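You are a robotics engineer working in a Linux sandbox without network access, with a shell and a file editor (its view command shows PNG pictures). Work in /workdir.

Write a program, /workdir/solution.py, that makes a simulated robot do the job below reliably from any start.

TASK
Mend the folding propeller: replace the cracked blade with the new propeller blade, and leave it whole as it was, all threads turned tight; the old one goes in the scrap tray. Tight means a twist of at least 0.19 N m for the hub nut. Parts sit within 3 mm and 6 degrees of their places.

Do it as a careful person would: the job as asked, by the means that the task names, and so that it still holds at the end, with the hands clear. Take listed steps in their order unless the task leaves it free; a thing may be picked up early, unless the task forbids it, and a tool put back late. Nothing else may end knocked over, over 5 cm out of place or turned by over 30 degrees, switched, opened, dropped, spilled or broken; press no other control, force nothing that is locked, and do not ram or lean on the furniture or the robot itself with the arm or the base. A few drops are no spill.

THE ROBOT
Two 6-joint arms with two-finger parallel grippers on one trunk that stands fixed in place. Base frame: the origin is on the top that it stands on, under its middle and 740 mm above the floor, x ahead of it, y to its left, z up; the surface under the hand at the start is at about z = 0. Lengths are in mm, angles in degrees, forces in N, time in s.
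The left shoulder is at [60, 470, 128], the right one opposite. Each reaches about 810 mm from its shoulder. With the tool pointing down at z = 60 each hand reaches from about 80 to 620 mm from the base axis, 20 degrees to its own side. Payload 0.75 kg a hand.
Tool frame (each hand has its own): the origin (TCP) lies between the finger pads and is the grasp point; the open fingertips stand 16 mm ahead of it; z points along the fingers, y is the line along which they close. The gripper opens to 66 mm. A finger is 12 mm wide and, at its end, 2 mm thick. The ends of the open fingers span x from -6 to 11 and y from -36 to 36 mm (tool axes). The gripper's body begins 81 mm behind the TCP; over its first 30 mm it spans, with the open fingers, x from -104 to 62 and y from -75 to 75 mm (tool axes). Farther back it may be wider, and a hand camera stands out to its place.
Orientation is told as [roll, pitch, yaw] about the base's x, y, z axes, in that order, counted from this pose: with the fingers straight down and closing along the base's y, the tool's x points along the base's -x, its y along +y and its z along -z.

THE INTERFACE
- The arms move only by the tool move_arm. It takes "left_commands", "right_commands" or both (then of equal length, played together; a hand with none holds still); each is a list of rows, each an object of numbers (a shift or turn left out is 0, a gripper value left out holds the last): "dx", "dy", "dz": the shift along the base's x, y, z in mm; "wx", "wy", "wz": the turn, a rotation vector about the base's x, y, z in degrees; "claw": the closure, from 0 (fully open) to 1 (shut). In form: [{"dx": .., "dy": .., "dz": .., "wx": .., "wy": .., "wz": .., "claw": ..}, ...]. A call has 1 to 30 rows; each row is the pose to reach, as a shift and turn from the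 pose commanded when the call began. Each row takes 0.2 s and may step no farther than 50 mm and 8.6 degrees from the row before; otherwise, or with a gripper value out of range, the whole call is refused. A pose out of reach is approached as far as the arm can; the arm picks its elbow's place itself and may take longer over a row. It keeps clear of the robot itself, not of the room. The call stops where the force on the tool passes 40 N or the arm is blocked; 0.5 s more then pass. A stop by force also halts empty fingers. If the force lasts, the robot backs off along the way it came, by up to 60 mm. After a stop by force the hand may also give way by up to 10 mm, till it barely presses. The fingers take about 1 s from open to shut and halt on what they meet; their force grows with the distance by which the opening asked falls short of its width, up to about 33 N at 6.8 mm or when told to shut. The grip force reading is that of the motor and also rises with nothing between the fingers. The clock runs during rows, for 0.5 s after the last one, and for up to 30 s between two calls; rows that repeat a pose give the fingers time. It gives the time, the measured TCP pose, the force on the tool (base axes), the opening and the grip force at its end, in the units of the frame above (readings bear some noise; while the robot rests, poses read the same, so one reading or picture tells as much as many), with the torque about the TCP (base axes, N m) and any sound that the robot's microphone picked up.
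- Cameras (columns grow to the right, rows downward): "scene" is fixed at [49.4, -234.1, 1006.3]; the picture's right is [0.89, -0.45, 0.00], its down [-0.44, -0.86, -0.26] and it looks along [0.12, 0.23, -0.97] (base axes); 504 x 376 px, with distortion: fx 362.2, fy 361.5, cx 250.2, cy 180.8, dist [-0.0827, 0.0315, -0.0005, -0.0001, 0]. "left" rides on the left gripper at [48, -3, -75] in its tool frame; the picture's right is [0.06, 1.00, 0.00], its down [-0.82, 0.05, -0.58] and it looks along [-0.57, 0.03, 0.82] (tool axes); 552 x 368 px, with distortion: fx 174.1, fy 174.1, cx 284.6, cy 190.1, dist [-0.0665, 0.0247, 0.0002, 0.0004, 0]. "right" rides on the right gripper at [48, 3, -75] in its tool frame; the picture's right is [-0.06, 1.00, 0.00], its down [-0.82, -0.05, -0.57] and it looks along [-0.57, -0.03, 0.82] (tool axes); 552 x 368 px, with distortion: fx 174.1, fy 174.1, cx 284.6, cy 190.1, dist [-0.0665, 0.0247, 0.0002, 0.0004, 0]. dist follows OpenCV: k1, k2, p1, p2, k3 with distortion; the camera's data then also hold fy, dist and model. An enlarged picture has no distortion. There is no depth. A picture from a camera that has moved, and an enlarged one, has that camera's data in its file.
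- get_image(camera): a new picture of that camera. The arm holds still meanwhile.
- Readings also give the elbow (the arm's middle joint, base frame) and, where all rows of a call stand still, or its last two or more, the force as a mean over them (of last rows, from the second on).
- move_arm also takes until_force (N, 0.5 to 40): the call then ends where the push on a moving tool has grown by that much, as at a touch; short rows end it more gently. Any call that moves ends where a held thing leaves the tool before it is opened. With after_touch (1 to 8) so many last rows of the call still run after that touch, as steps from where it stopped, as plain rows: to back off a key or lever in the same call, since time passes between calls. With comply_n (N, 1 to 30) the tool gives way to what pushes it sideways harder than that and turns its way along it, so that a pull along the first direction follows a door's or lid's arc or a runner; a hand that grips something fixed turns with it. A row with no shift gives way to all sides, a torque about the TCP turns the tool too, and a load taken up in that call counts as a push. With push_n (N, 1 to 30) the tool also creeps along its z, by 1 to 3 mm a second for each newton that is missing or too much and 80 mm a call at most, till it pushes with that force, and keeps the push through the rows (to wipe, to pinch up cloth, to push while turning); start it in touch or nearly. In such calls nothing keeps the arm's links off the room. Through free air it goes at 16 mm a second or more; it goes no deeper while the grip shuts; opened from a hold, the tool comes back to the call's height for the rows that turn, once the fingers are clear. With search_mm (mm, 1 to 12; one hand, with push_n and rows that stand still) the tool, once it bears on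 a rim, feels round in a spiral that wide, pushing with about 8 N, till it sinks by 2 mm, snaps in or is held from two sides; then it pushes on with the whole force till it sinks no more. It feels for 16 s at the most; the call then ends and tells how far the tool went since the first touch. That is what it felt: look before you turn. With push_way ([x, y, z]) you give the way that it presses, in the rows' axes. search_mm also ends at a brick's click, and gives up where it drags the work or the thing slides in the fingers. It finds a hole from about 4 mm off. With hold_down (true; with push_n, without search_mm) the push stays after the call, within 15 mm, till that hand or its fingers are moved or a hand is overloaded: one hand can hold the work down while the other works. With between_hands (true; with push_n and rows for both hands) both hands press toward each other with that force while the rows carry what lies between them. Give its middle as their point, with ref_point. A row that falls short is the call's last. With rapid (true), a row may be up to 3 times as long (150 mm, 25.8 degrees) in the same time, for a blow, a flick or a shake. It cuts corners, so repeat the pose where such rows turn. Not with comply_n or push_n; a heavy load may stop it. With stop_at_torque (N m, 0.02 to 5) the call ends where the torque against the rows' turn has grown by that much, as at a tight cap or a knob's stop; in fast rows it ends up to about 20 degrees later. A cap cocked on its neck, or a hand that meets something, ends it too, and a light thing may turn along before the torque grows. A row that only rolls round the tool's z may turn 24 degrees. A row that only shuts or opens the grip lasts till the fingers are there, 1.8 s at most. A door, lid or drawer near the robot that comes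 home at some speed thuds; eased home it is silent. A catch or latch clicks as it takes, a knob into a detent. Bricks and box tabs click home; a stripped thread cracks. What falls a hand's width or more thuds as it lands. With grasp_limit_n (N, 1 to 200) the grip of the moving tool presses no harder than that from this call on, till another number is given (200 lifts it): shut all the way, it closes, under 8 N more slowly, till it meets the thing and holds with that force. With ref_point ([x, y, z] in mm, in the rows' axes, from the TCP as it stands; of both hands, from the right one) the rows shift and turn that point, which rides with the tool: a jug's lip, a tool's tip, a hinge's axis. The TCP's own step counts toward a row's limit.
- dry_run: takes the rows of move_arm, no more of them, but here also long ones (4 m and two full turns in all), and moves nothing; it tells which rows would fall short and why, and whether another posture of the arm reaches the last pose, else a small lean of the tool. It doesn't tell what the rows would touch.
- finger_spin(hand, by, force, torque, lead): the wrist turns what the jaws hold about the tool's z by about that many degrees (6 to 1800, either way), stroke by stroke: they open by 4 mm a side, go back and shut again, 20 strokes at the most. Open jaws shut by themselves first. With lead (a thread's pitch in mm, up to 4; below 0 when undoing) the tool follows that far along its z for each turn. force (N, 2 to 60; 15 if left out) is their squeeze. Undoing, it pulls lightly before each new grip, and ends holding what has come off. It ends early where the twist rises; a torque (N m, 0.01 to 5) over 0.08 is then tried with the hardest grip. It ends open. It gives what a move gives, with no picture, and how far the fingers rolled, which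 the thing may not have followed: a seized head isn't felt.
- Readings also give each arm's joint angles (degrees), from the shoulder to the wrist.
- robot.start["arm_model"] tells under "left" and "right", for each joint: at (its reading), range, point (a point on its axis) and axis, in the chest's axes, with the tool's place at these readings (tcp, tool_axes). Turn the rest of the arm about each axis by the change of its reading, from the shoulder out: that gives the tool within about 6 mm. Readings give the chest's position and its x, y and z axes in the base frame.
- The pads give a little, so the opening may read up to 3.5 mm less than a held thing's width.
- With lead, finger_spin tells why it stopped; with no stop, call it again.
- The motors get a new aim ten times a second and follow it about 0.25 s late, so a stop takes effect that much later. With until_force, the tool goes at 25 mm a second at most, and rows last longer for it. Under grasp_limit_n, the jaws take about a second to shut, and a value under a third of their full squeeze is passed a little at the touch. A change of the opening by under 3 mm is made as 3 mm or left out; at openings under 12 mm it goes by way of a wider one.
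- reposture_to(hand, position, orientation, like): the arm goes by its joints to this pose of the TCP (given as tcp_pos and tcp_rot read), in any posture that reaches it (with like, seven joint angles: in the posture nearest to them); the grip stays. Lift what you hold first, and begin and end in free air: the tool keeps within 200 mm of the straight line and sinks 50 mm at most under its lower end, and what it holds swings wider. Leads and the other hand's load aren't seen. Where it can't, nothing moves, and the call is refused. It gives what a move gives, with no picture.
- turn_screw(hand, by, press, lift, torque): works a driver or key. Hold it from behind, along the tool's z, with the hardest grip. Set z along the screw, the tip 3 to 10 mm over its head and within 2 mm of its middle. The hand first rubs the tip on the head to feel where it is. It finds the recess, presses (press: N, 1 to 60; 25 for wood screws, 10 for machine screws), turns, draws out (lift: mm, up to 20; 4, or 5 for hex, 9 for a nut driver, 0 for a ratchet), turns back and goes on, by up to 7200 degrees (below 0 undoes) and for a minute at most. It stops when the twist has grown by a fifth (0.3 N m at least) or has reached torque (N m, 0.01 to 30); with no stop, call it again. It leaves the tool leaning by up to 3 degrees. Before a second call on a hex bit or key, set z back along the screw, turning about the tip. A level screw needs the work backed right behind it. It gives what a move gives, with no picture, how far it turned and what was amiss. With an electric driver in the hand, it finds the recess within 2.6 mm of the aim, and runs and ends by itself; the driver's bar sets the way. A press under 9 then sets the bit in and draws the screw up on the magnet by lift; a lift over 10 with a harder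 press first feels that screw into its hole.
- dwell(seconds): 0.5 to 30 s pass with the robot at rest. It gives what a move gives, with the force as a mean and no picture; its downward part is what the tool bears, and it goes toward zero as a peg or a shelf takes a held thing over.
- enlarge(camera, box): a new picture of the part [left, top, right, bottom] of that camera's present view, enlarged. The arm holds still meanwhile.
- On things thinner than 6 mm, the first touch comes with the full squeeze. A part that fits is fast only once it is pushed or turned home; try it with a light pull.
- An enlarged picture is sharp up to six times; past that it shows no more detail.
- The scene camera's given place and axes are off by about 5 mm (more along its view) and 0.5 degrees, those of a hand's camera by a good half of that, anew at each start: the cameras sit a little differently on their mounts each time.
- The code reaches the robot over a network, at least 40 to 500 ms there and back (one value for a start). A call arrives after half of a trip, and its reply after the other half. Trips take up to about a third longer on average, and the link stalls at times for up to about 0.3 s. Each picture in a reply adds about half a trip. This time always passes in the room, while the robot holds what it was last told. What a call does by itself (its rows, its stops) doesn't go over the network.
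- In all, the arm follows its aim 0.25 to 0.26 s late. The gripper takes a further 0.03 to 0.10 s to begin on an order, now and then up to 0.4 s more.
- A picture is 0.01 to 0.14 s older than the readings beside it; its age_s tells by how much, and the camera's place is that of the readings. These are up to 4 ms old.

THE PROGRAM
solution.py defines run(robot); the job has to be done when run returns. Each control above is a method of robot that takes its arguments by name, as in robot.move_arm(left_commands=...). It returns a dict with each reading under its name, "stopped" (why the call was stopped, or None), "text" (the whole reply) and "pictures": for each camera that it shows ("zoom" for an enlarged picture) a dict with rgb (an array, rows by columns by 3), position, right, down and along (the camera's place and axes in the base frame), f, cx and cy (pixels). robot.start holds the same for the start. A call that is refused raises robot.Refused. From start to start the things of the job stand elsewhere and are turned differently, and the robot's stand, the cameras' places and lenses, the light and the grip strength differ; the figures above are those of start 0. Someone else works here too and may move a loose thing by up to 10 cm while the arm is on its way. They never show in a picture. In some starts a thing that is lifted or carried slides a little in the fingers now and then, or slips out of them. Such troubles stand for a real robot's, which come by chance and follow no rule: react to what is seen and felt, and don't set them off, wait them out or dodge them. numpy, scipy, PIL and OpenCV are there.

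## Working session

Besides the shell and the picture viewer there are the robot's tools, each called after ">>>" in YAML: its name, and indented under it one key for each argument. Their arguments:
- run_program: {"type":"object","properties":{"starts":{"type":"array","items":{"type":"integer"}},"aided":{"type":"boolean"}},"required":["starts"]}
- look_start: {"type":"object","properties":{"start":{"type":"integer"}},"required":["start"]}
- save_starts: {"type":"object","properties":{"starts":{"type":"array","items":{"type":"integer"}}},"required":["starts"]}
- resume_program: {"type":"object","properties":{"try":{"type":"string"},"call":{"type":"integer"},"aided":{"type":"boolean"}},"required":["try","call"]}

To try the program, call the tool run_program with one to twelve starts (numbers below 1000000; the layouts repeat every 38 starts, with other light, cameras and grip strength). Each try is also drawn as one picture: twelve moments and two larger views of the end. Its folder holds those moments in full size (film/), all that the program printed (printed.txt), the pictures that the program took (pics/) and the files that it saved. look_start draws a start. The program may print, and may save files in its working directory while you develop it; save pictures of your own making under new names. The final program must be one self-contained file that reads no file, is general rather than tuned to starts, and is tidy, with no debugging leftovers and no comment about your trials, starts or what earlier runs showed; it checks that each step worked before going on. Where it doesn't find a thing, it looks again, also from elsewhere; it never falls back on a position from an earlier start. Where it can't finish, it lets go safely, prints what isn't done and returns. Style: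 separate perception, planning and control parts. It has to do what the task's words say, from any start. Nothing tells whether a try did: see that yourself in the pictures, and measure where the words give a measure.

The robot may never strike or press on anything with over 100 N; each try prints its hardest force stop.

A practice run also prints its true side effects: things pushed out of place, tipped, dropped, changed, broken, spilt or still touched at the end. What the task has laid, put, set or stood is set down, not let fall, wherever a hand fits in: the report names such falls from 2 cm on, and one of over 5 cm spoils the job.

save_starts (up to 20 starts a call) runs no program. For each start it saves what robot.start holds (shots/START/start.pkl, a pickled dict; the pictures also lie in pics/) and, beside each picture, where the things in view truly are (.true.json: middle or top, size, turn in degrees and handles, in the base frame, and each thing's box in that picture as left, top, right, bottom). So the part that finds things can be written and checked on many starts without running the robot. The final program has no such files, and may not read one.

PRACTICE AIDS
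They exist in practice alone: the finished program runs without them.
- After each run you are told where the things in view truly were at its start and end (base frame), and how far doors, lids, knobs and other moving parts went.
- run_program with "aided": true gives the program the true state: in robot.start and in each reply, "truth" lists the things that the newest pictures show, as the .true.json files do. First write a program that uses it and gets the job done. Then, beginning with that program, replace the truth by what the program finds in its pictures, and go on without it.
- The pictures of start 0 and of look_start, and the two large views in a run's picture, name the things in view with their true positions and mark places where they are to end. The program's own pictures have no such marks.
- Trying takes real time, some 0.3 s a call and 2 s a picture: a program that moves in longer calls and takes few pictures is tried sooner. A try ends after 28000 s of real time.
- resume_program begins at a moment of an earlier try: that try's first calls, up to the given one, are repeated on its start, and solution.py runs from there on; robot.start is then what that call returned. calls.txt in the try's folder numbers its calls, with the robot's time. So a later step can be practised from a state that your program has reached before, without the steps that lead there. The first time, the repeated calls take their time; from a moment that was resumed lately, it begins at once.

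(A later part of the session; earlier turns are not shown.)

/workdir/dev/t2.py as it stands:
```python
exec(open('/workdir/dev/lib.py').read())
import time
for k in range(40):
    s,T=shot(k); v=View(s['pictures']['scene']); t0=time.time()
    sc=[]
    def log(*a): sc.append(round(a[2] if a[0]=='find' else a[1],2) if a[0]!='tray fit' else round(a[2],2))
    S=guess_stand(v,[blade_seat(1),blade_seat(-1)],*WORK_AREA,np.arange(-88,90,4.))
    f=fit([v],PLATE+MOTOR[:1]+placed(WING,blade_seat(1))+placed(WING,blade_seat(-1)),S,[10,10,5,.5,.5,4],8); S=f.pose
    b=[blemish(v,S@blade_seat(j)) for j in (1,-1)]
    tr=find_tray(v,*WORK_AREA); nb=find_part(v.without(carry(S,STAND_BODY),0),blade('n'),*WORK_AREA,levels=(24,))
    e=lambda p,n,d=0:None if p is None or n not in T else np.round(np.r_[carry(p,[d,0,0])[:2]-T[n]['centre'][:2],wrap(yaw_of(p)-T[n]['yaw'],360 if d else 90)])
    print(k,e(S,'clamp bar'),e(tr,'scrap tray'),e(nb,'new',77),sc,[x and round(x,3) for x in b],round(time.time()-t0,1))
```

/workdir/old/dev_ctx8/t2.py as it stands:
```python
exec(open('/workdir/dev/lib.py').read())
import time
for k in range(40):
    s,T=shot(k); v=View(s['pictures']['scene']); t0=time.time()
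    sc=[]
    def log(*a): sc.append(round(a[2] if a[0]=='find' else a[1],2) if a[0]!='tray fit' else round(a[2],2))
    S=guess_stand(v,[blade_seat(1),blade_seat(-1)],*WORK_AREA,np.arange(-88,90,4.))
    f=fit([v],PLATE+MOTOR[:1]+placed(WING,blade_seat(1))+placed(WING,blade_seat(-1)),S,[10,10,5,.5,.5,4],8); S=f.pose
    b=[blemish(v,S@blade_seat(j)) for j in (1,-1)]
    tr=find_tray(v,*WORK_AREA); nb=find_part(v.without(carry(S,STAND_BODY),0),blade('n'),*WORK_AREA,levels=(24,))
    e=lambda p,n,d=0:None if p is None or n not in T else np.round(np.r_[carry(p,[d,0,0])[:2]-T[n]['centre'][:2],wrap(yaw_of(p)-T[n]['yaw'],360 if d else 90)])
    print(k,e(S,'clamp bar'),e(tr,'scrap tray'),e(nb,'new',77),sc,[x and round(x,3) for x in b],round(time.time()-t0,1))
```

View /workdir/runs/044_start124/film.png

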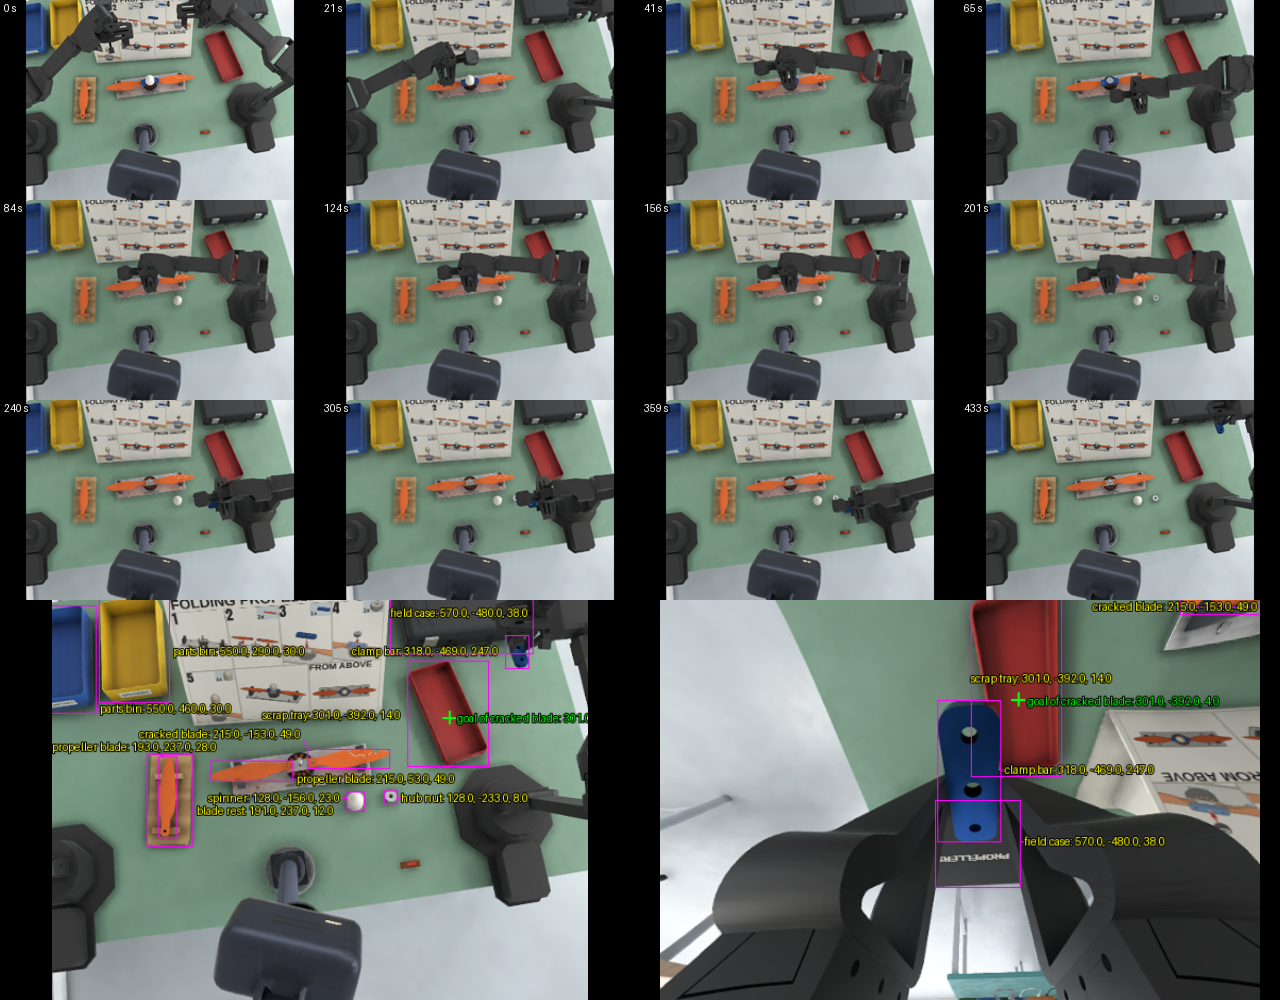

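```bash
cd /workdir; ls; wc -l dev/*.py; cat b.sh f.sh show.sh; cat /tmp/t2.py
```

```text
__pycache__
b.sh
dev
f.sh
mont.py
old
pics
runs
shots
show.sh
solution.py
start0
summ.py
    48 dev/base.py
    19 dev/chain.py
    67 dev/dbg.py
    47 dev/drop.py
    32 dev/e1.py
    59 dev/e10.py
    84 dev/e11.py
    30 dev/e2.py
    34 dev/e3.py
    36 dev/e4.py
    23 dev/e5.py
    34 dev/e6.py
    35 dev/e7.py
    50 dev/e8.py
    38 dev/e9.py
     4 dev/ed.py
     8 dev/flip.py
    13 dev/j.py
    38 dev/k1.py
    16 dev/k2.py
    11 dev/k3.py
    12 dev/k4.py
    15 dev/l1.py
    39 dev/lib.py
    26 dev/m1.py
    25 dev/m10.py
    19 dev/m11.py
    43 dev/m2.py
    43 dev/m3.py
    14 dev/m4.py
    59 dev/m5.py
   127 dev/m6.py
    11 dev/m7.py
    72 dev/m8.py
    20 dev/m9.py
   113 dev/p0_geom.py
   309 dev/p1_vision.py
   117 dev/p2_shapes.py
   206 dev/p3_find.py
   280 dev/p4_arm.py
   274 dev/p5_plan.py
   460 dev/p6_skills.py
   240 dev/p7_job.py
    10 dev/pic.py
     1 dev/r.py
    18 dev/replay.py
    11 dev/slides.py
    11 dev/slips.py
    12 dev/t1.py
    12 dev/t2.py
    11 dev/t3.py
    30 dev/t4.py
    29 dev/t5.py
    21 dev/tools.py
   109 dev/v1.py
    31 dev/x.py
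    35 dev/x0.py
    28 dev/x1.py
  3619 total
#!/bin/bash
cd /workdir/dev; cat p0_geom.py p1_vision.py p2_shapes.py p3_find.py p4_arm.py p5_plan.py p6_skills.py p7_job.py dbg.py "$@" > ../solution.py; python3 -m py_compile ../solution.py
#!/bin/bash
# final build: no debugging lines
cd /workdir/dev; cat p0_geom.py p1_vision.py p2_shapes.py p3_find.py p4_arm.py p5_plan.py p6_skills.py p7_job.py | grep -v '#DBG' | python3 -c "
import sys,re
s=sys.stdin.read(); s=re.sub(r'\n{4,}','\n\n\n',s); s=re.sub(r'(?<=[^\n])\n\n(# ={70,}\n# [A-Z])',r'\n\n\n\1',s); open('${1:-/workdir/solution.py}','w').write(s.rstrip()+'\n')"
python3 -m py_compile ${1:-/workdir/solution.py}
#!/bin/bash
# show.sh run from-pattern
sed -n "/$2/,\$p" /workdir/runs/$1/log.txt | grep -v '   fit' | grep -v 'truth \(clamp\|hub\|spinner\|cracked\|scrap\|parts\|field\|leaflet\|blade rest\|copper\)' | grep -v ', 49.0\] ' | cut -c1-190
import pickle,sys
R=pickle.load(open(f'/workdir/runs/{sys.argv[1]}/rec.pkl','rb'))
for a in sys.argv[2:]:
    lo,hi=map(int,a.split('-'))
    for n in range(lo,hi+1):
        name,kw,r=R[n]; c=kw.get('left_commands') or kw.get('right_commands') or [{}]
        s='right' if 'right_commands' in kw else 'left'
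        print(n,name,len(c),{k:round(v,2) for k,v in c[-1].items()},r.get(s+'_tcp_pos'),r.get(s+'_force'),r.get(s+'_gripper_width'),(r.get('stopped') or '')[:20])
    print()
```

```bash
cd /workdir; cat dev/p0*.py dev/p1*.py dev/p2*.py
```

```text
"""Mends the folding propeller.

The spinner, the hub nut and the clamp bar are taken off and set aside, the cracked blade is laid in the scrap
tray, the new blade goes on its pin, and the hub is built up again with the nut turned tight.

Perception fits the things' outlines to the pictures; the stand serves as the landmark by which each hand learns
where it truly is. Planning chooses hands, grips, ways and places. Control moves the arms, and checks each step by
sight and by feel. A step that fails is tried again from a fresh look.
"""

import copy
from collections import namedtuple
from itertools import product

import cv2
import numpy as np
from scipy.spatial.transform import Rotation

# ============================================================================
# Geometry. A pose is a 4 x 4 matrix; lengths are in mm, angles in degrees.
# ============================================================================

X, Y, Z = np.eye(3)
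FINGERS_DOWN = np.diag([-1.0, 1.0, -1.0])


def turn(vector):
    return Rotation.from_rotvec(np.asarray(vector, float), degrees=True).as_matrix()


def turn_vector(rotation):
    return Rotation.from_matrix(rotation).as_rotvec(degrees=True)


def pose(place=(0, 0, 0), rotation=None):
    out = np.eye(4)
    out[:3, 3] = place
    if rotation is not None:
        out[:3, :3] = rotation
    return out


def flat_pose(place, yaw=0.0):
    return pose(place, turn(yaw * Z))


def tool_pose(place, yaw=0.0):
    """The tool with its fingers straight down."""
    return pose(place, turn(yaw * Z) @ FINGERS_DOWN)


def inverse(p):
    return pose(-p[:3, :3].T @ p[:3, 3], p[:3, :3].T)


def carry(p, points):
    return np.asarray(points, float) @ p[:3, :3].T + p[:3, 3]


def shifted(p, shift):
    return pose(p[:3, 3] + shift, p[:3, :3])


def gap(goal, now):
    """Shift and turn that take one pose to the other, as six numbers."""
    return np.r_[goal[:3, 3] - now[:3, 3], turn_vector(goal[:3, :3] @ now[:3, :3].T)]


def stepped(p, step):
    return pose(p[:3, 3] + step[:3], turn(step[3:]) @ p[:3, :3])


def at_height(p, z):
    return shifted(p, (z - p[2, 3]) * Z)


def on_table(p):
    return flat_pose((p[0, 3], p[1, 3], 0), yaw_of(p))


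def line_through(poses, shift, angle):
    """Poses on straight lines through the given ones, no more than this shift and this angle apart."""
    line = [poses[0]]
    for last, goal in zip(poses, poses[1:]):
        step = gap(goal, last)
        count = int(np.ceil(max(norm(step[:3]) / shift, norm(step[3:]) / angle, 1e-6)))
        line += [stepped(last, step * k / count) for k in range(1, count + 1)]
    return line


def norm(vector):
    return float(np.linalg.norm(vector))


def unit(vectors):
    return vectors / np.maximum(np.linalg.norm(vectors, axis=-1, keepdims=True), 1e-9)


def wrap(angle, period=360.0):
    return (angle + period / 2) % period - period / 2


def bearing(vector):
    return float(np.degrees(np.arctan2(vector[1], vector[0])))


def yaw_of(p):
    return bearing(p[:3, 0])


def tilt_of(p):
    return float(np.degrees(np.arccos(np.clip(p[2, 2], -1, 1))))


# ============================================================================
# Perception: pictures, colours, and fitting a shape's outline to a picture
# ============================================================================

TABLE_COLOUR = np.array([122.0, 152.0, 132.0])


def ramp(value, low, high):
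    return np.clip((value - low) / (high - low), 0, 1)


def chroma(rgb):
    logs = np.log(rgb + 6.0)
    return logs[..., 0] - logs[..., 1], logs[..., 2] - logs[..., 1]


def colours(rgb):
    """How well each pixel matches each of the job's materials, from 0 to 1."""
    red, blue = chroma(rgb)
    light = rgb.max(-1)
    green = -red - blue
    bluish = ramp(blue - red, 0.45, 0.9) * ramp(blue, 0.05, 0.2)
    warm = ramp(-blue, 0.15, 0.3) * ramp(light, 60, 90)
    return {
        "table": ramp(green, 0.14, 0.24) * ramp(-red, 0.02, 0.1) * ramp(blue, 0.06, -0.02)
        * ramp(-blue, 0.5, 0.35) * ramp(light, 35, 55),
        "orange": warm * ramp(red, 0.28, 0.45) * ramp(red + blue, 0.55, 0.35),
        "wood": warm * ramp(red, 0.02, 0.1) * ramp(red, 0.45, 0.3) * ramp(-blue, 1.0, 0.75),
        "red": ramp(red, 0.45, 0.65) * ramp(red + blue, 0.35, 0.55) * ramp(light, 35, 55),
        "blue": bluish,
        "pale": ramp(np.hypot(red, blue), 0.3, 0.17) * ramp(green, 0.24, 0.14) * ramp(light, 75, 105),
        "dark": ramp(light, 100, 75) * (1 - bluish),
        "light": ramp(light, 85, 110),
    }


def camera_gain(picture):
    """The gains that take a camera's cast and exposure out, by the table top: the greenest large area in view."""
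    few = cv2.blur(np.asarray(picture["rgb"], np.float32), (4, 4))[::4, ::4].reshape(-1, 3)
    red, blue = chroma(few)
    green = np.where((np.abs(red - blue) < 0.6) & (few[:, 1] > 50), -red - blue, -1)
    return TABLE_COLOUR / np.median(few[np.abs(green - np.percentile(green, 92)) < 0.06], 0)


def balanced(rgb):
    """The picture with what is left of cast and shade taken out, where enough of the table top is in it."""
    rgb = rgb.astype(np.float32)
    few = rgb[::4, ::4].reshape(-1, 3)
    red, blue = chroma(few)
    top = (red < -0.1) & (red > -0.45) & (blue < -0.03) & (blue > -0.35) & (few[:, 1] > 70)
    if top.mean() < 0.03:
        return rgb
    gain = TABLE_COLOUR / np.median(few[top], 0)
    return rgb * (gain * np.clip(gain[1], 0.6, 1.4) / gain[1]).astype(np.float32)


class View:
    """One picture and its camera. 'camera' is the best known pose of that camera."""

    def __init__(self, picture, gain):
        axes = np.column_stack([picture["right"], picture["down"], picture["along"]])
        self.camera = pose(picture["position"], Rotation.from_matrix(axes).as_matrix())
        self.focal = np.array([picture["f"], picture.get("fy", picture["f"])], float)
        self.centre = np.array([picture["cx"], picture["cy"]], float)
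        self.dist = np.array(picture.get("dist", np.zeros(5)), float)
        self.image = cv2.GaussianBlur(balanced(np.asarray(picture["rgb"]) * gain), (0, 0), 0.6)
        self.size = np.array(self.image.shape[1::-1])
        self.hidden = np.zeros(self.image.shape[:2], np.uint8)

    def pixels(self, points):
        local = carry(inverse(self.camera), points)
        xy = local[..., :2] / np.maximum(local[..., 2:], 1.0)
        x, y = xy[..., 0], xy[..., 1]
        r2 = np.minimum(x * x + y * y, 4.0)
        k1, k2, p1, p2, k3 = self.dist
        radial = 1 + r2 * (k1 + r2 * (k2 + r2 * k3))
        bent = np.stack([x * radial + 2 * p1 * x * y + p2 * (r2 + 2 * x * x),
                         y * radial + p1 * (r2 + 2 * y * y) + 2 * p2 * x * y], -1)
        return bent * self.focal + self.centre

    def lookup(self, layer, pixels):
        flat = np.clip(pixels.reshape(-1, pixels.shape[-2], 2), -9, 9999).astype(np.float32)
        found = cv2.remap(layer, flat, None, cv2.INTER_LINEAR, borderMode=cv2.BORDER_REPLICATE)
        return found.reshape(pixels.shape[:-1] + layer.shape[2:])

    def shows(self, pixels):
        inside = np.all((pixels > 1) & (pixels < self.size - 2), -1)
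        return inside & (self.lookup(self.hidden, pixels) == 0)

    def hide(self, pixels, margin=0):
        """Marks the convex patch round these pixels as covered by something nearer."""
        patch = cv2.convexHull(np.clip(pixels, -9999, 9999).round().astype(np.int32))
        cv2.fillConvexPoly(self.hidden, patch, 255)
        if margin:
            cv2.polylines(self.hidden, [patch], True, 255, int(2 * margin) + 1)

    def within(self, frame):
        """This view with its camera told in another frame."""
        view = copy.copy(self)
        view.camera = inverse(frame) @ self.camera
        return view

    def without(self, points, margin=2.0):
        """This view with a convex body, and some millimetres round it, left out."""
        view = copy.copy(self)
        view.hidden = self.hidden.copy()
        view.hide(view.pixels(points), margin * view.scale(points.mean(0)))
        return view

    def scale(self, point):
        """Pixels to a millimetre at this point."""
        return self.focal[0] / max(carry(inverse(self.camera), point)[2], 40.0)


def ring(radius, z, centre=(0, 0), count=40):
    angle = np.arange(count) * 2 * np.pi / count
    return np.c_[centre[0] + radius * np.cos(angle), centre[1] + radius * np.sin(angle), np.full(count, z)]


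def lathe(profile, centre=(0, 0)):
    return np.vstack([ring(radius, z, centre) for radius, z in profile])


def slab(length, width, heights, corner=0.0):
    arc = np.linspace(0, np.pi / 2, 6 if corner else 1)
    return np.array([(sx * (length / 2 - corner) + corner * np.cos(t),
                      sy * (width / 2 - corner) + corner * np.sin(t), z)
                     for k, (sx, sy) in enumerate([(1, 1), (-1, 1), (-1, -1), (1, -1)])
                     for t in arc + k * np.pi / 2 for z in heights])


class Contour:
    """A line that parts one material (on its inner side) from others."""

    def __init__(self, vertices, inside, outside, step, keep=None, weight=1.0):
        self.vertices = np.asarray(vertices, float)
        self.inside, self.outside = inside.split(), outside.split()
        self.step, self.keep, self.weight = step, keep, weight
        self.place = pose()

    def at(self, place, weight=1.0):
        moved = copy.copy(self)
        moved.place, moved.weight = place @ self.place, self.weight * weight
        return moved

    def line(self, eye):
        return self.vertices

    def outline(self, eye):
        """Evenly spread points of the line as seen from eye, and its direction at each."""
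        line = self.line(carry(inverse(self.place), eye))
        legs = np.diff(line, axis=0)
        ends = np.r_[0, np.cumsum(np.linalg.norm(legs, axis=1))]
        marks = np.arange(self.step / 2, ends[-1], self.step)
        leg = np.searchsorted(ends, marks, "right") - 1
        ways = unit(legs)[leg]
        points = line[leg] + ways * (marks - ends[leg])[:, None]
        kept = self.keep(points) if self.keep else slice(None)
        return carry(self.place, points[kept]), ways[kept] @ self.place[:3, :3].T


class Solid(Contour):
    """The silhouette of a convex body."""

    def line(self, eye):
        rays = unit(self.vertices - eye)
        ahead = unit(rays.mean(0))
        for _ in range(40):
            widest = rays[np.argmin(rays @ ahead)]
            if widest @ ahead > 0.2:
                break
            ahead = unit(ahead + 0.2 * widest)
        side = unit(np.cross(ahead, X if abs(ahead[0]) < 0.8 else Y))
        flat = np.c_[rays @ side, rays @ np.cross(ahead, side)] / np.maximum(rays @ ahead, 0.01)[:, None]
        loop = cv2.convexHull((flat * 1000).astype(np.float32), returnPoints=False)[:, 0]
        return self.vertices[np.r_[loop, loop[0]]]


class Loft(Contour):
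    """The silhouette of a long body, given as cross-sections along its x."""

    def line(self, eye):
        rays, (dy, dz) = self.vertices - eye, -eye[1:]
        angle = np.arctan2(dy * rays[..., 2] - dz * rays[..., 1], dy * rays[..., 1] + dz * rays[..., 2])
        k = np.arange(len(rays))
        return np.vstack([self.vertices[k, angle.argmax(1)], self.vertices[k, angle.argmin(1)][::-1]])


def find_edges(view, contour, place, reach):
    """Looks across a contour, up to reach pixels to either side, for its change of material.

    Gives the contour's points in view, the pixels of the edges found, their normals and their weights."""
    points, ways = contour.outline(carry(inverse(place), view.camera[:3, 3]))
    at = view.pixels(carry(place, points))
    seen = view.shows(at) if len(at) else []
    if not np.any(seen):
        return np.zeros((0, 3)), np.zeros((0, 2)), np.zeros((0, 2)), np.zeros(0)
    points, at = points[seen], at[seen]
    way = unit(view.pixels(carry(place, points + 0.1 * ways[seen])) - at)
    normal = np.c_[way[:, 1], -way[:, 0]]
    steps = np.arange(-2 * round(reach) - 8, 2 * round(reach) + 9) / 2
    spots = at[:, None] + steps[None, :, None] * normal[:, None]
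    rgb = sum(view.lookup(view.image, spots + k * way[:, None]) for k in (-0.8, 0, 0.8)) / 3
    kinds, shown = colours(rgb), view.shows(spots)
    inner = np.max([kinds[k] for k in contour.inside], 0) * shown
    outer = np.max([kinds[k] for k in contour.outside], 0) * shown * (1 - inner)
    slope = np.linalg.norm(np.gradient(rgb, axis=1), axis=-1)
    middle = np.arange(8, len(steps) - 8)
    fits = (inner[:, middle - 3] + inner[:, middle - 5]) * (outer[:, middle + 3] + outer[:, middle + 5]) / 4
    best = (fits * slope[:, middle] * np.exp(-0.5 * (steps[middle] / reach) ** 2)).argmax(1)
    window = middle[best][:, None] + np.arange(-3, 4)
    peak = np.take_along_axis(slope, window, 1)
    sharp = peak[:, 3] / np.maximum(peak.max(1), 1e-6)
    weight = ramp(fits[np.arange(len(at)), best], 0.25, 0.6) * ramp(peak[:, 3], 1.5, 4) * ramp(sharp, 0.5, 0.8)
    peak = np.maximum(peak - 0.5 * peak.max(1, keepdims=True), 0) + 1e-9
    offset = (peak * steps[window]).sum(1) / peak.sum(1)
    return points, at + offset[:, None] * normal, normal, weight


Fit = namedtuple("Fit", "pose support count doubt")


def fit(views, shape, guess, spread, reach=6.0, start=None):
    """The pose near guess at which the shape's contours lie on the edges in the views.

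    spread: how far the guess may be off, in three shifts and three turns. reach: how far to look, in mm, at first
    from the pose start. The result also tells the share and number of points that met an edge, and the doubt
    left in the pose."""
    spread = np.asarray(spread, float)
    step = np.zeros(6) if start is None else gap(start, guess)
    for stage in (1.0, 0.7, 0.45, 0.25, 0.1, 0.0, 0.0):
        place, edges = stepped(guess, step), []
        for view in views:
            width = float(np.clip(reach * stage * view.scale(place[:3, 3]), 2.0, 30.0))
            found = [find_edges(view, contour, place, width) for contour in shape]
            trust = np.concatenate([np.full(len(f[0]), c.weight) for c, f in zip(shape, found)])
            noise = max(0.3 + view.focal[0] / 3000, width / 6)
            edges.append((view, noise, trust, *map(np.concatenate, zip(*found))))
        weight = np.concatenate([e[-1] for e in edges])
        trust = np.concatenate([e[2] for e in edges])

        def misses(trial):
            moved = stepped(guess, trial)
            return np.concatenate([((view.pixels(carry(moved, points)) - spots) * normals).sum(1) / noise
                                   for view, noise, _, points, spots, normals, _ in edges])

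        for _ in range(4):
            miss = misses(step)
            slopes = np.array([(misses(step + 0.01 * axis) - miss) / 0.01 for axis in np.eye(6)]).T
            share = 0.25 * weight * trust / (1 + miss ** 2)
            stiffness = slopes.T @ (slopes * share[:, None]) + np.diag(spread ** -2.0)
            step = step - np.linalg.solve(stiffness, slopes.T @ (share * miss) + step / spread ** 2)
    met = int(np.sum((weight > 0.3) & (np.abs(misses(step)) < 2.5)))
    return Fit(stepped(guess, step), met / max(len(weight), 1), met, np.sqrt(np.diag(np.linalg.inv(stiffness))))


def top_view(view, z, middle, radius, cell):
    """The colours on the level z round a point as maps (rows along x), and the cells' places."""
    offsets = np.arange(-round(radius / cell), round(radius / cell) + 1) * cell
    xs, ys = np.meshgrid(middle[0] + offsets, middle[1] + offsets, indexing="ij")
    points = np.stack([xs, ys, np.full_like(xs, z)], -1)
    spots = view.pixels(points)
    local = carry(inverse(view.camera), points)
    shown = view.shows(spots) & (local[..., 2] > 0.45 * np.linalg.norm(local, axis=-1))
    maps = {k: v * shown for k, v in colours(view.lookup(view.image, spots)).items()}
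    return {**maps, "shown": shown}, points


def stencils(outlines, yaws, half, cell):
    """A footprint drawn on a map's grid, once for each yaw."""
    for yaw in yaws:
        inside = np.zeros((2 * half + 1,) * 2, np.uint8)
        for outline in outlines:
            corners = carry(flat_pose((0, 0, 0), yaw), outline)[:, 1::-1] / cell + half
            cv2.fillPoly(inside, [np.round(corners * 16).astype(np.int32)], 1, shift=4)
        yield inside


def search(view, material, ground, outlines, z, middle, radius, yaws, cell=2.5, allowed=None):
    """The three best level poses, with their scores, at which a footprint is of a material and has ground round it.

    A part of the footprint may be out of view or behind something dark, such as an arm. allowed(points) tells
    where the thing can be."""
    half = int(max(np.linalg.norm(o[:, :2], axis=1).max() for o in outlines) / cell) + 6
    maps, points = top_view(view, z, middle, radius + half * cell, cell)
    paint, floor = (np.max([maps[k] for k in kinds.split()], 0) for kinds in (material, ground))
    clear = np.max([maps["shown"] - maps["dark"], paint, floor], 0)

    def share(layer, patch):
        patch = (patch / patch.sum()).astype(np.float32)
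        met, seen = (cv2.matchTemplate(m.astype(np.float32), patch, cv2.TM_CCORR) for m in (layer, clear))
        return met / (0.3 + 0.7 * np.maximum(seen, 0.4))

    scores = np.array([share(paint, inside) * share(floor, cv2.dilate(inside, disc(5)) - cv2.dilate(inside, disc(2)))
                       for inside in stencils(outlines, yaws, half, cell)])
    if allowed:
        scores *= allowed(points[half:-half, half:-half])
    found = []
    for _ in range(3):
        k, row, column = np.unravel_index(scores.argmax(), scores.shape)
        found.append((float(scores[k, row, column]), flat_pose(points[row + half, column + half], yaws[k])))
        near = max(half // 3, 4)
        scores[:, max(row - near, 0):row + near + 1, max(column - near, 0):column + near + 1] = -1
    return found


def disc(radius):
    return cv2.getStructuringElement(cv2.MORPH_ELLIPSE, (2 * radius + 1,) * 2)


# ============================================================================
# Perception: the shapes of the things. The stand's origin is on the table under
# the shaft, its y along the blades; a part's origin is under its middle (a
# blade's under its hole), with x along the part.
# ============================================================================

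PIN_OFFSET, PIN_TOP, SHAFT_TOP = 26.0, 60.0, 86.0
BLADE_SEAT, BAR_SEAT, NUT_SEAT = 45.0, 53.0, 62.0
THREAD_START, THREAD_PITCH = 69.1, 1.25
REST_HEIGHT, TRAY_FLOOR, TRAY_RIM = 24.0, 4.0, 28.0
BLADE_MIDDLE, BLADE_LENGTH, ROOT_MIDDLE = 77.0, 164.0, 4 * Z

BLADE_SECTIONS = [(12, 8.4, 8), (20, 8.7, 8), (28, 10.9, 6), (38, 14.2, 3), (50, 16.8, 1.4), (62, 18.2, 1.2),
                  (74, 18.9, 1), (86, 17.9, 1), (100, 16.8, 1), (115, 14.6, 1), (130, 12.6, 1), (142, 10.1, 0.8),
                  (152, 7.7, 0.6), (159, 4.8, 0.5), (163.5, 1.4, 0.5)]
WING_BODY = np.array([[(x, -half, 0), (x, half, 0), (x, half, top), (x, -half, top)]
                      for x, half, top in BLADE_SECTIONS])
ROOT_BODY = lathe([(10.45, 0), (10.45, 8)])
BAR_BODY = slab(73.6, 24, (0, 9), 6.0)
NUT_BODY = lathe([(13, 0), (13, 14.5)])
SPINNER_BODY = lathe([(17.97, 0), (17.97, 25.5), (17.3, 29.4), (15.4, 33.4), (13.1, 37), (11, 40), (8, 42.5), (1, 46)])
TRAY_BODY = slab(230, 100, (0, TRAY_RIM), 6.0)
TRAY_WALLS = [wall * side for wall in (slab(230, 4, [TRAY_RIM]) + 48 * Y, slab(4, 100, [TRAY_RIM]) + 113 * X)
              for side in (1, (-1, -1, 1))]
STAND_BODY = slab(80, 390, (0, 55))
STAND_BLOCKS = [slab(80, 300, [7]), ring(31, BLADE_SEAT), ring(4, SHAFT_TOP)]
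STAND_BLOCKS += [block * side for block in (slab(48, 20, [BLADE_SEAT]) + 131 * Y, ring(3, PIN_TOP) + PIN_OFFSET * Y)
                 for side in (1, (1, -1, 1))]
BLADE_FOOTPRINT = np.vstack([WING_BODY[:, 0], WING_BODY[::-1, 1], ring(10.45, 0, count=12)[2:11]])

ANYTHING = "table pale wood red dark blue orange"


def other_than(material):
    return ANYTHING.replace(material, "")


WING = [Loft(WING_BODY, "orange", other_than("orange"), 2.0)]
BLADE = WING + [Solid(ROOT_BODY, "orange", other_than("orange"), 0.6, keep=lambda p: p[:, 0] < 6)]
INVERTED_BLADE = [contour.at(pose(2 * ROOT_MIDDLE, turn(180 * X))) for contour in BLADE]
BAR = [Solid(BAR_BODY, "blue", other_than("blue"), 1.0)]
KNURL = np.array([ring(12.15 if k % 2 else 13.05, 14.1, count=48)[k % 48] for k in range(48, -1, -1)])
NUT = [Contour(KNURL, "pale", other_than("pale"), 0.62),
       Solid(ring(4.25, 14.5), other_than("pale"), "pale", 0.7)]
NUT_FROM_SIDE = [Solid(lathe([(12.8, 4), (12.8, 14.5)]), "pale", other_than("pale"), 0.7),
                 Solid(lathe([(7.8, 0), (7.8, 4)]), "pale", other_than("pale"), 0.7, keep=lambda p: p[:, 2] < 3.5)]
SPINNER = [Solid(SPINNER_BODY, "pale", other_than("pale"), 1.0)]
TRAY = [Solid(TRAY_BODY, "red", "table pale", 3.0)]

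PLATE = [Solid(slab(79.7, 300, [6.6]), "pale", "table", 3.0)]
MOTOR = [Solid(lathe([(30.8, 28), (30.8, 36)]), "dark", "pale table", 1.5, keep=lambda p: abs(p[:, 0]) > 17)]
MOTOR += [Solid(carry(flat_pose((0, 0, 39), angle), slab(10, 6, [0]) + 21 * X), "orange", "dark", 1.2,
                keep=lambda p: abs(p[:, 0]) > 16) for angle in (15, 45, 135, 165, 195, 225, 315, 345)]

BLADE_SEATS = [flat_pose((0, side * PIN_OFFSET, BLADE_SEAT), side * 90) for side in (1, -1)]
STAND = PLATE + MOTOR + [WING[0].at(seat, 0.25) for seat in BLADE_SEATS]

# A finger's silhouette, in the tool's frame with the jaws shut.
FINGER_EDGE = np.array([(11.8, 13.65, -4), (9.0, 1.4, 16), (9.0, 0, 16), (-1.2, 0, 16), (-8.45, 2.0, -4)])


def finger_edges(opening):
    edge = FINGER_EDGE + opening / 2 * Y
    return edge[::-1], edge * (1, -1, 1)


class Part:
    """A loose part: how it looks, how it is gripped, and where it was last known to be.

    bodies are convex and together cover it; it is found by its footprint at the height 'sight'. It looks the
    same after a turn by 'period' (0: any turn). It goes onto a pin or shaft that ends at the height 'tip'; its
    hole meets that end with its underside at the height 'mouth'. 'toppled' is how it lies on its side."""

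    def __init__(self, name, material, shape, bodies, footprint, sight, period, width, grip,
                 tip=SHAFT_TOP, recess=0.0, toppled=None):
        self.name, self.material, self.shape, self.bodies = name, material, shape, bodies
        self.footprint, self.sight, self.period, self.toppled = footprint, sight, period, toppled
        self.width, self.grip, self.tip, self.mouth = width, np.array(grip, float), tip, tip - recess
        self.points, self.is_blade = np.vstack(bodies), shape is BLADE
        self.seat = self.pose = None
        self.mounted = self.lost = self.fallen = False

    @property
    def inverted(self):
        return self.shape is INVERTED_BLADE

    def on_side(self, place):
        return tilt_of(place) > 50

    def fit(self, views, guess, spread, reach):
        """Fits the part's shape to the views. A round part keeps the guess's turn about its axis."""
        if self.period:
            return fit(views, self.shape, guess, spread, reach)
        if self.shape is not NUT:
            best = fit(views, self.shape, guess, spread, reach)
        elif unit(carry(inverse(guess), views[0].camera[:3, 3]))[2] < 0.5:
            best = fit(views, NUT_FROM_SIDE, guess, spread, reach)
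        else:
            best = max((fit(views, NUT, guess @ flat_pose((0, 0, 0), twist), [*spread[:5], 4], reach)
                        for twist in (0, 5, 10)), key=lambda found: found.count)
        return best._replace(pose=best.pose @ flat_pose((0, 0, 0), -yaw_of(inverse(guess) @ best.pose)))


def blade(name):
    bodies = [ROOT_BODY, WING_BODY[:3].reshape(-1, 3), WING_BODY[2:].reshape(-1, 3)]
    return Part(name, "orange", BLADE, bodies, BLADE_FOOTPRINT, 3, 360, 18.0, (20.5, 0, 17.5), PIN_TOP)


def hub_parts():
    return (Part("clamp bar", "blue", BAR, [BAR_BODY], slab(74, 24, [0], 6), 8, 180, 24.0, (3, 0, 18),
                 toppled=pose(12 * Z, turn(90 * X)) @ pose(-4.5 * Z)),
            Part("hub nut", "pale", NUT, [NUT_BODY], ring(12, 0), 14, 0, 25.5, (1, 0, 19.5),
                 toppled=pose(13 * Z, turn(90 * Y)) @ pose(-7.25 * Z)),
            Part("spinner", "pale", SPINNER, [SPINNER_BODY], ring(19, 0), 24, 0, 36.0, (2.5, 0, 26), recess=18,
                 toppled=pose(18.4 * Z, turn(114 * Y)) @ pose(-23 * Z)))
```

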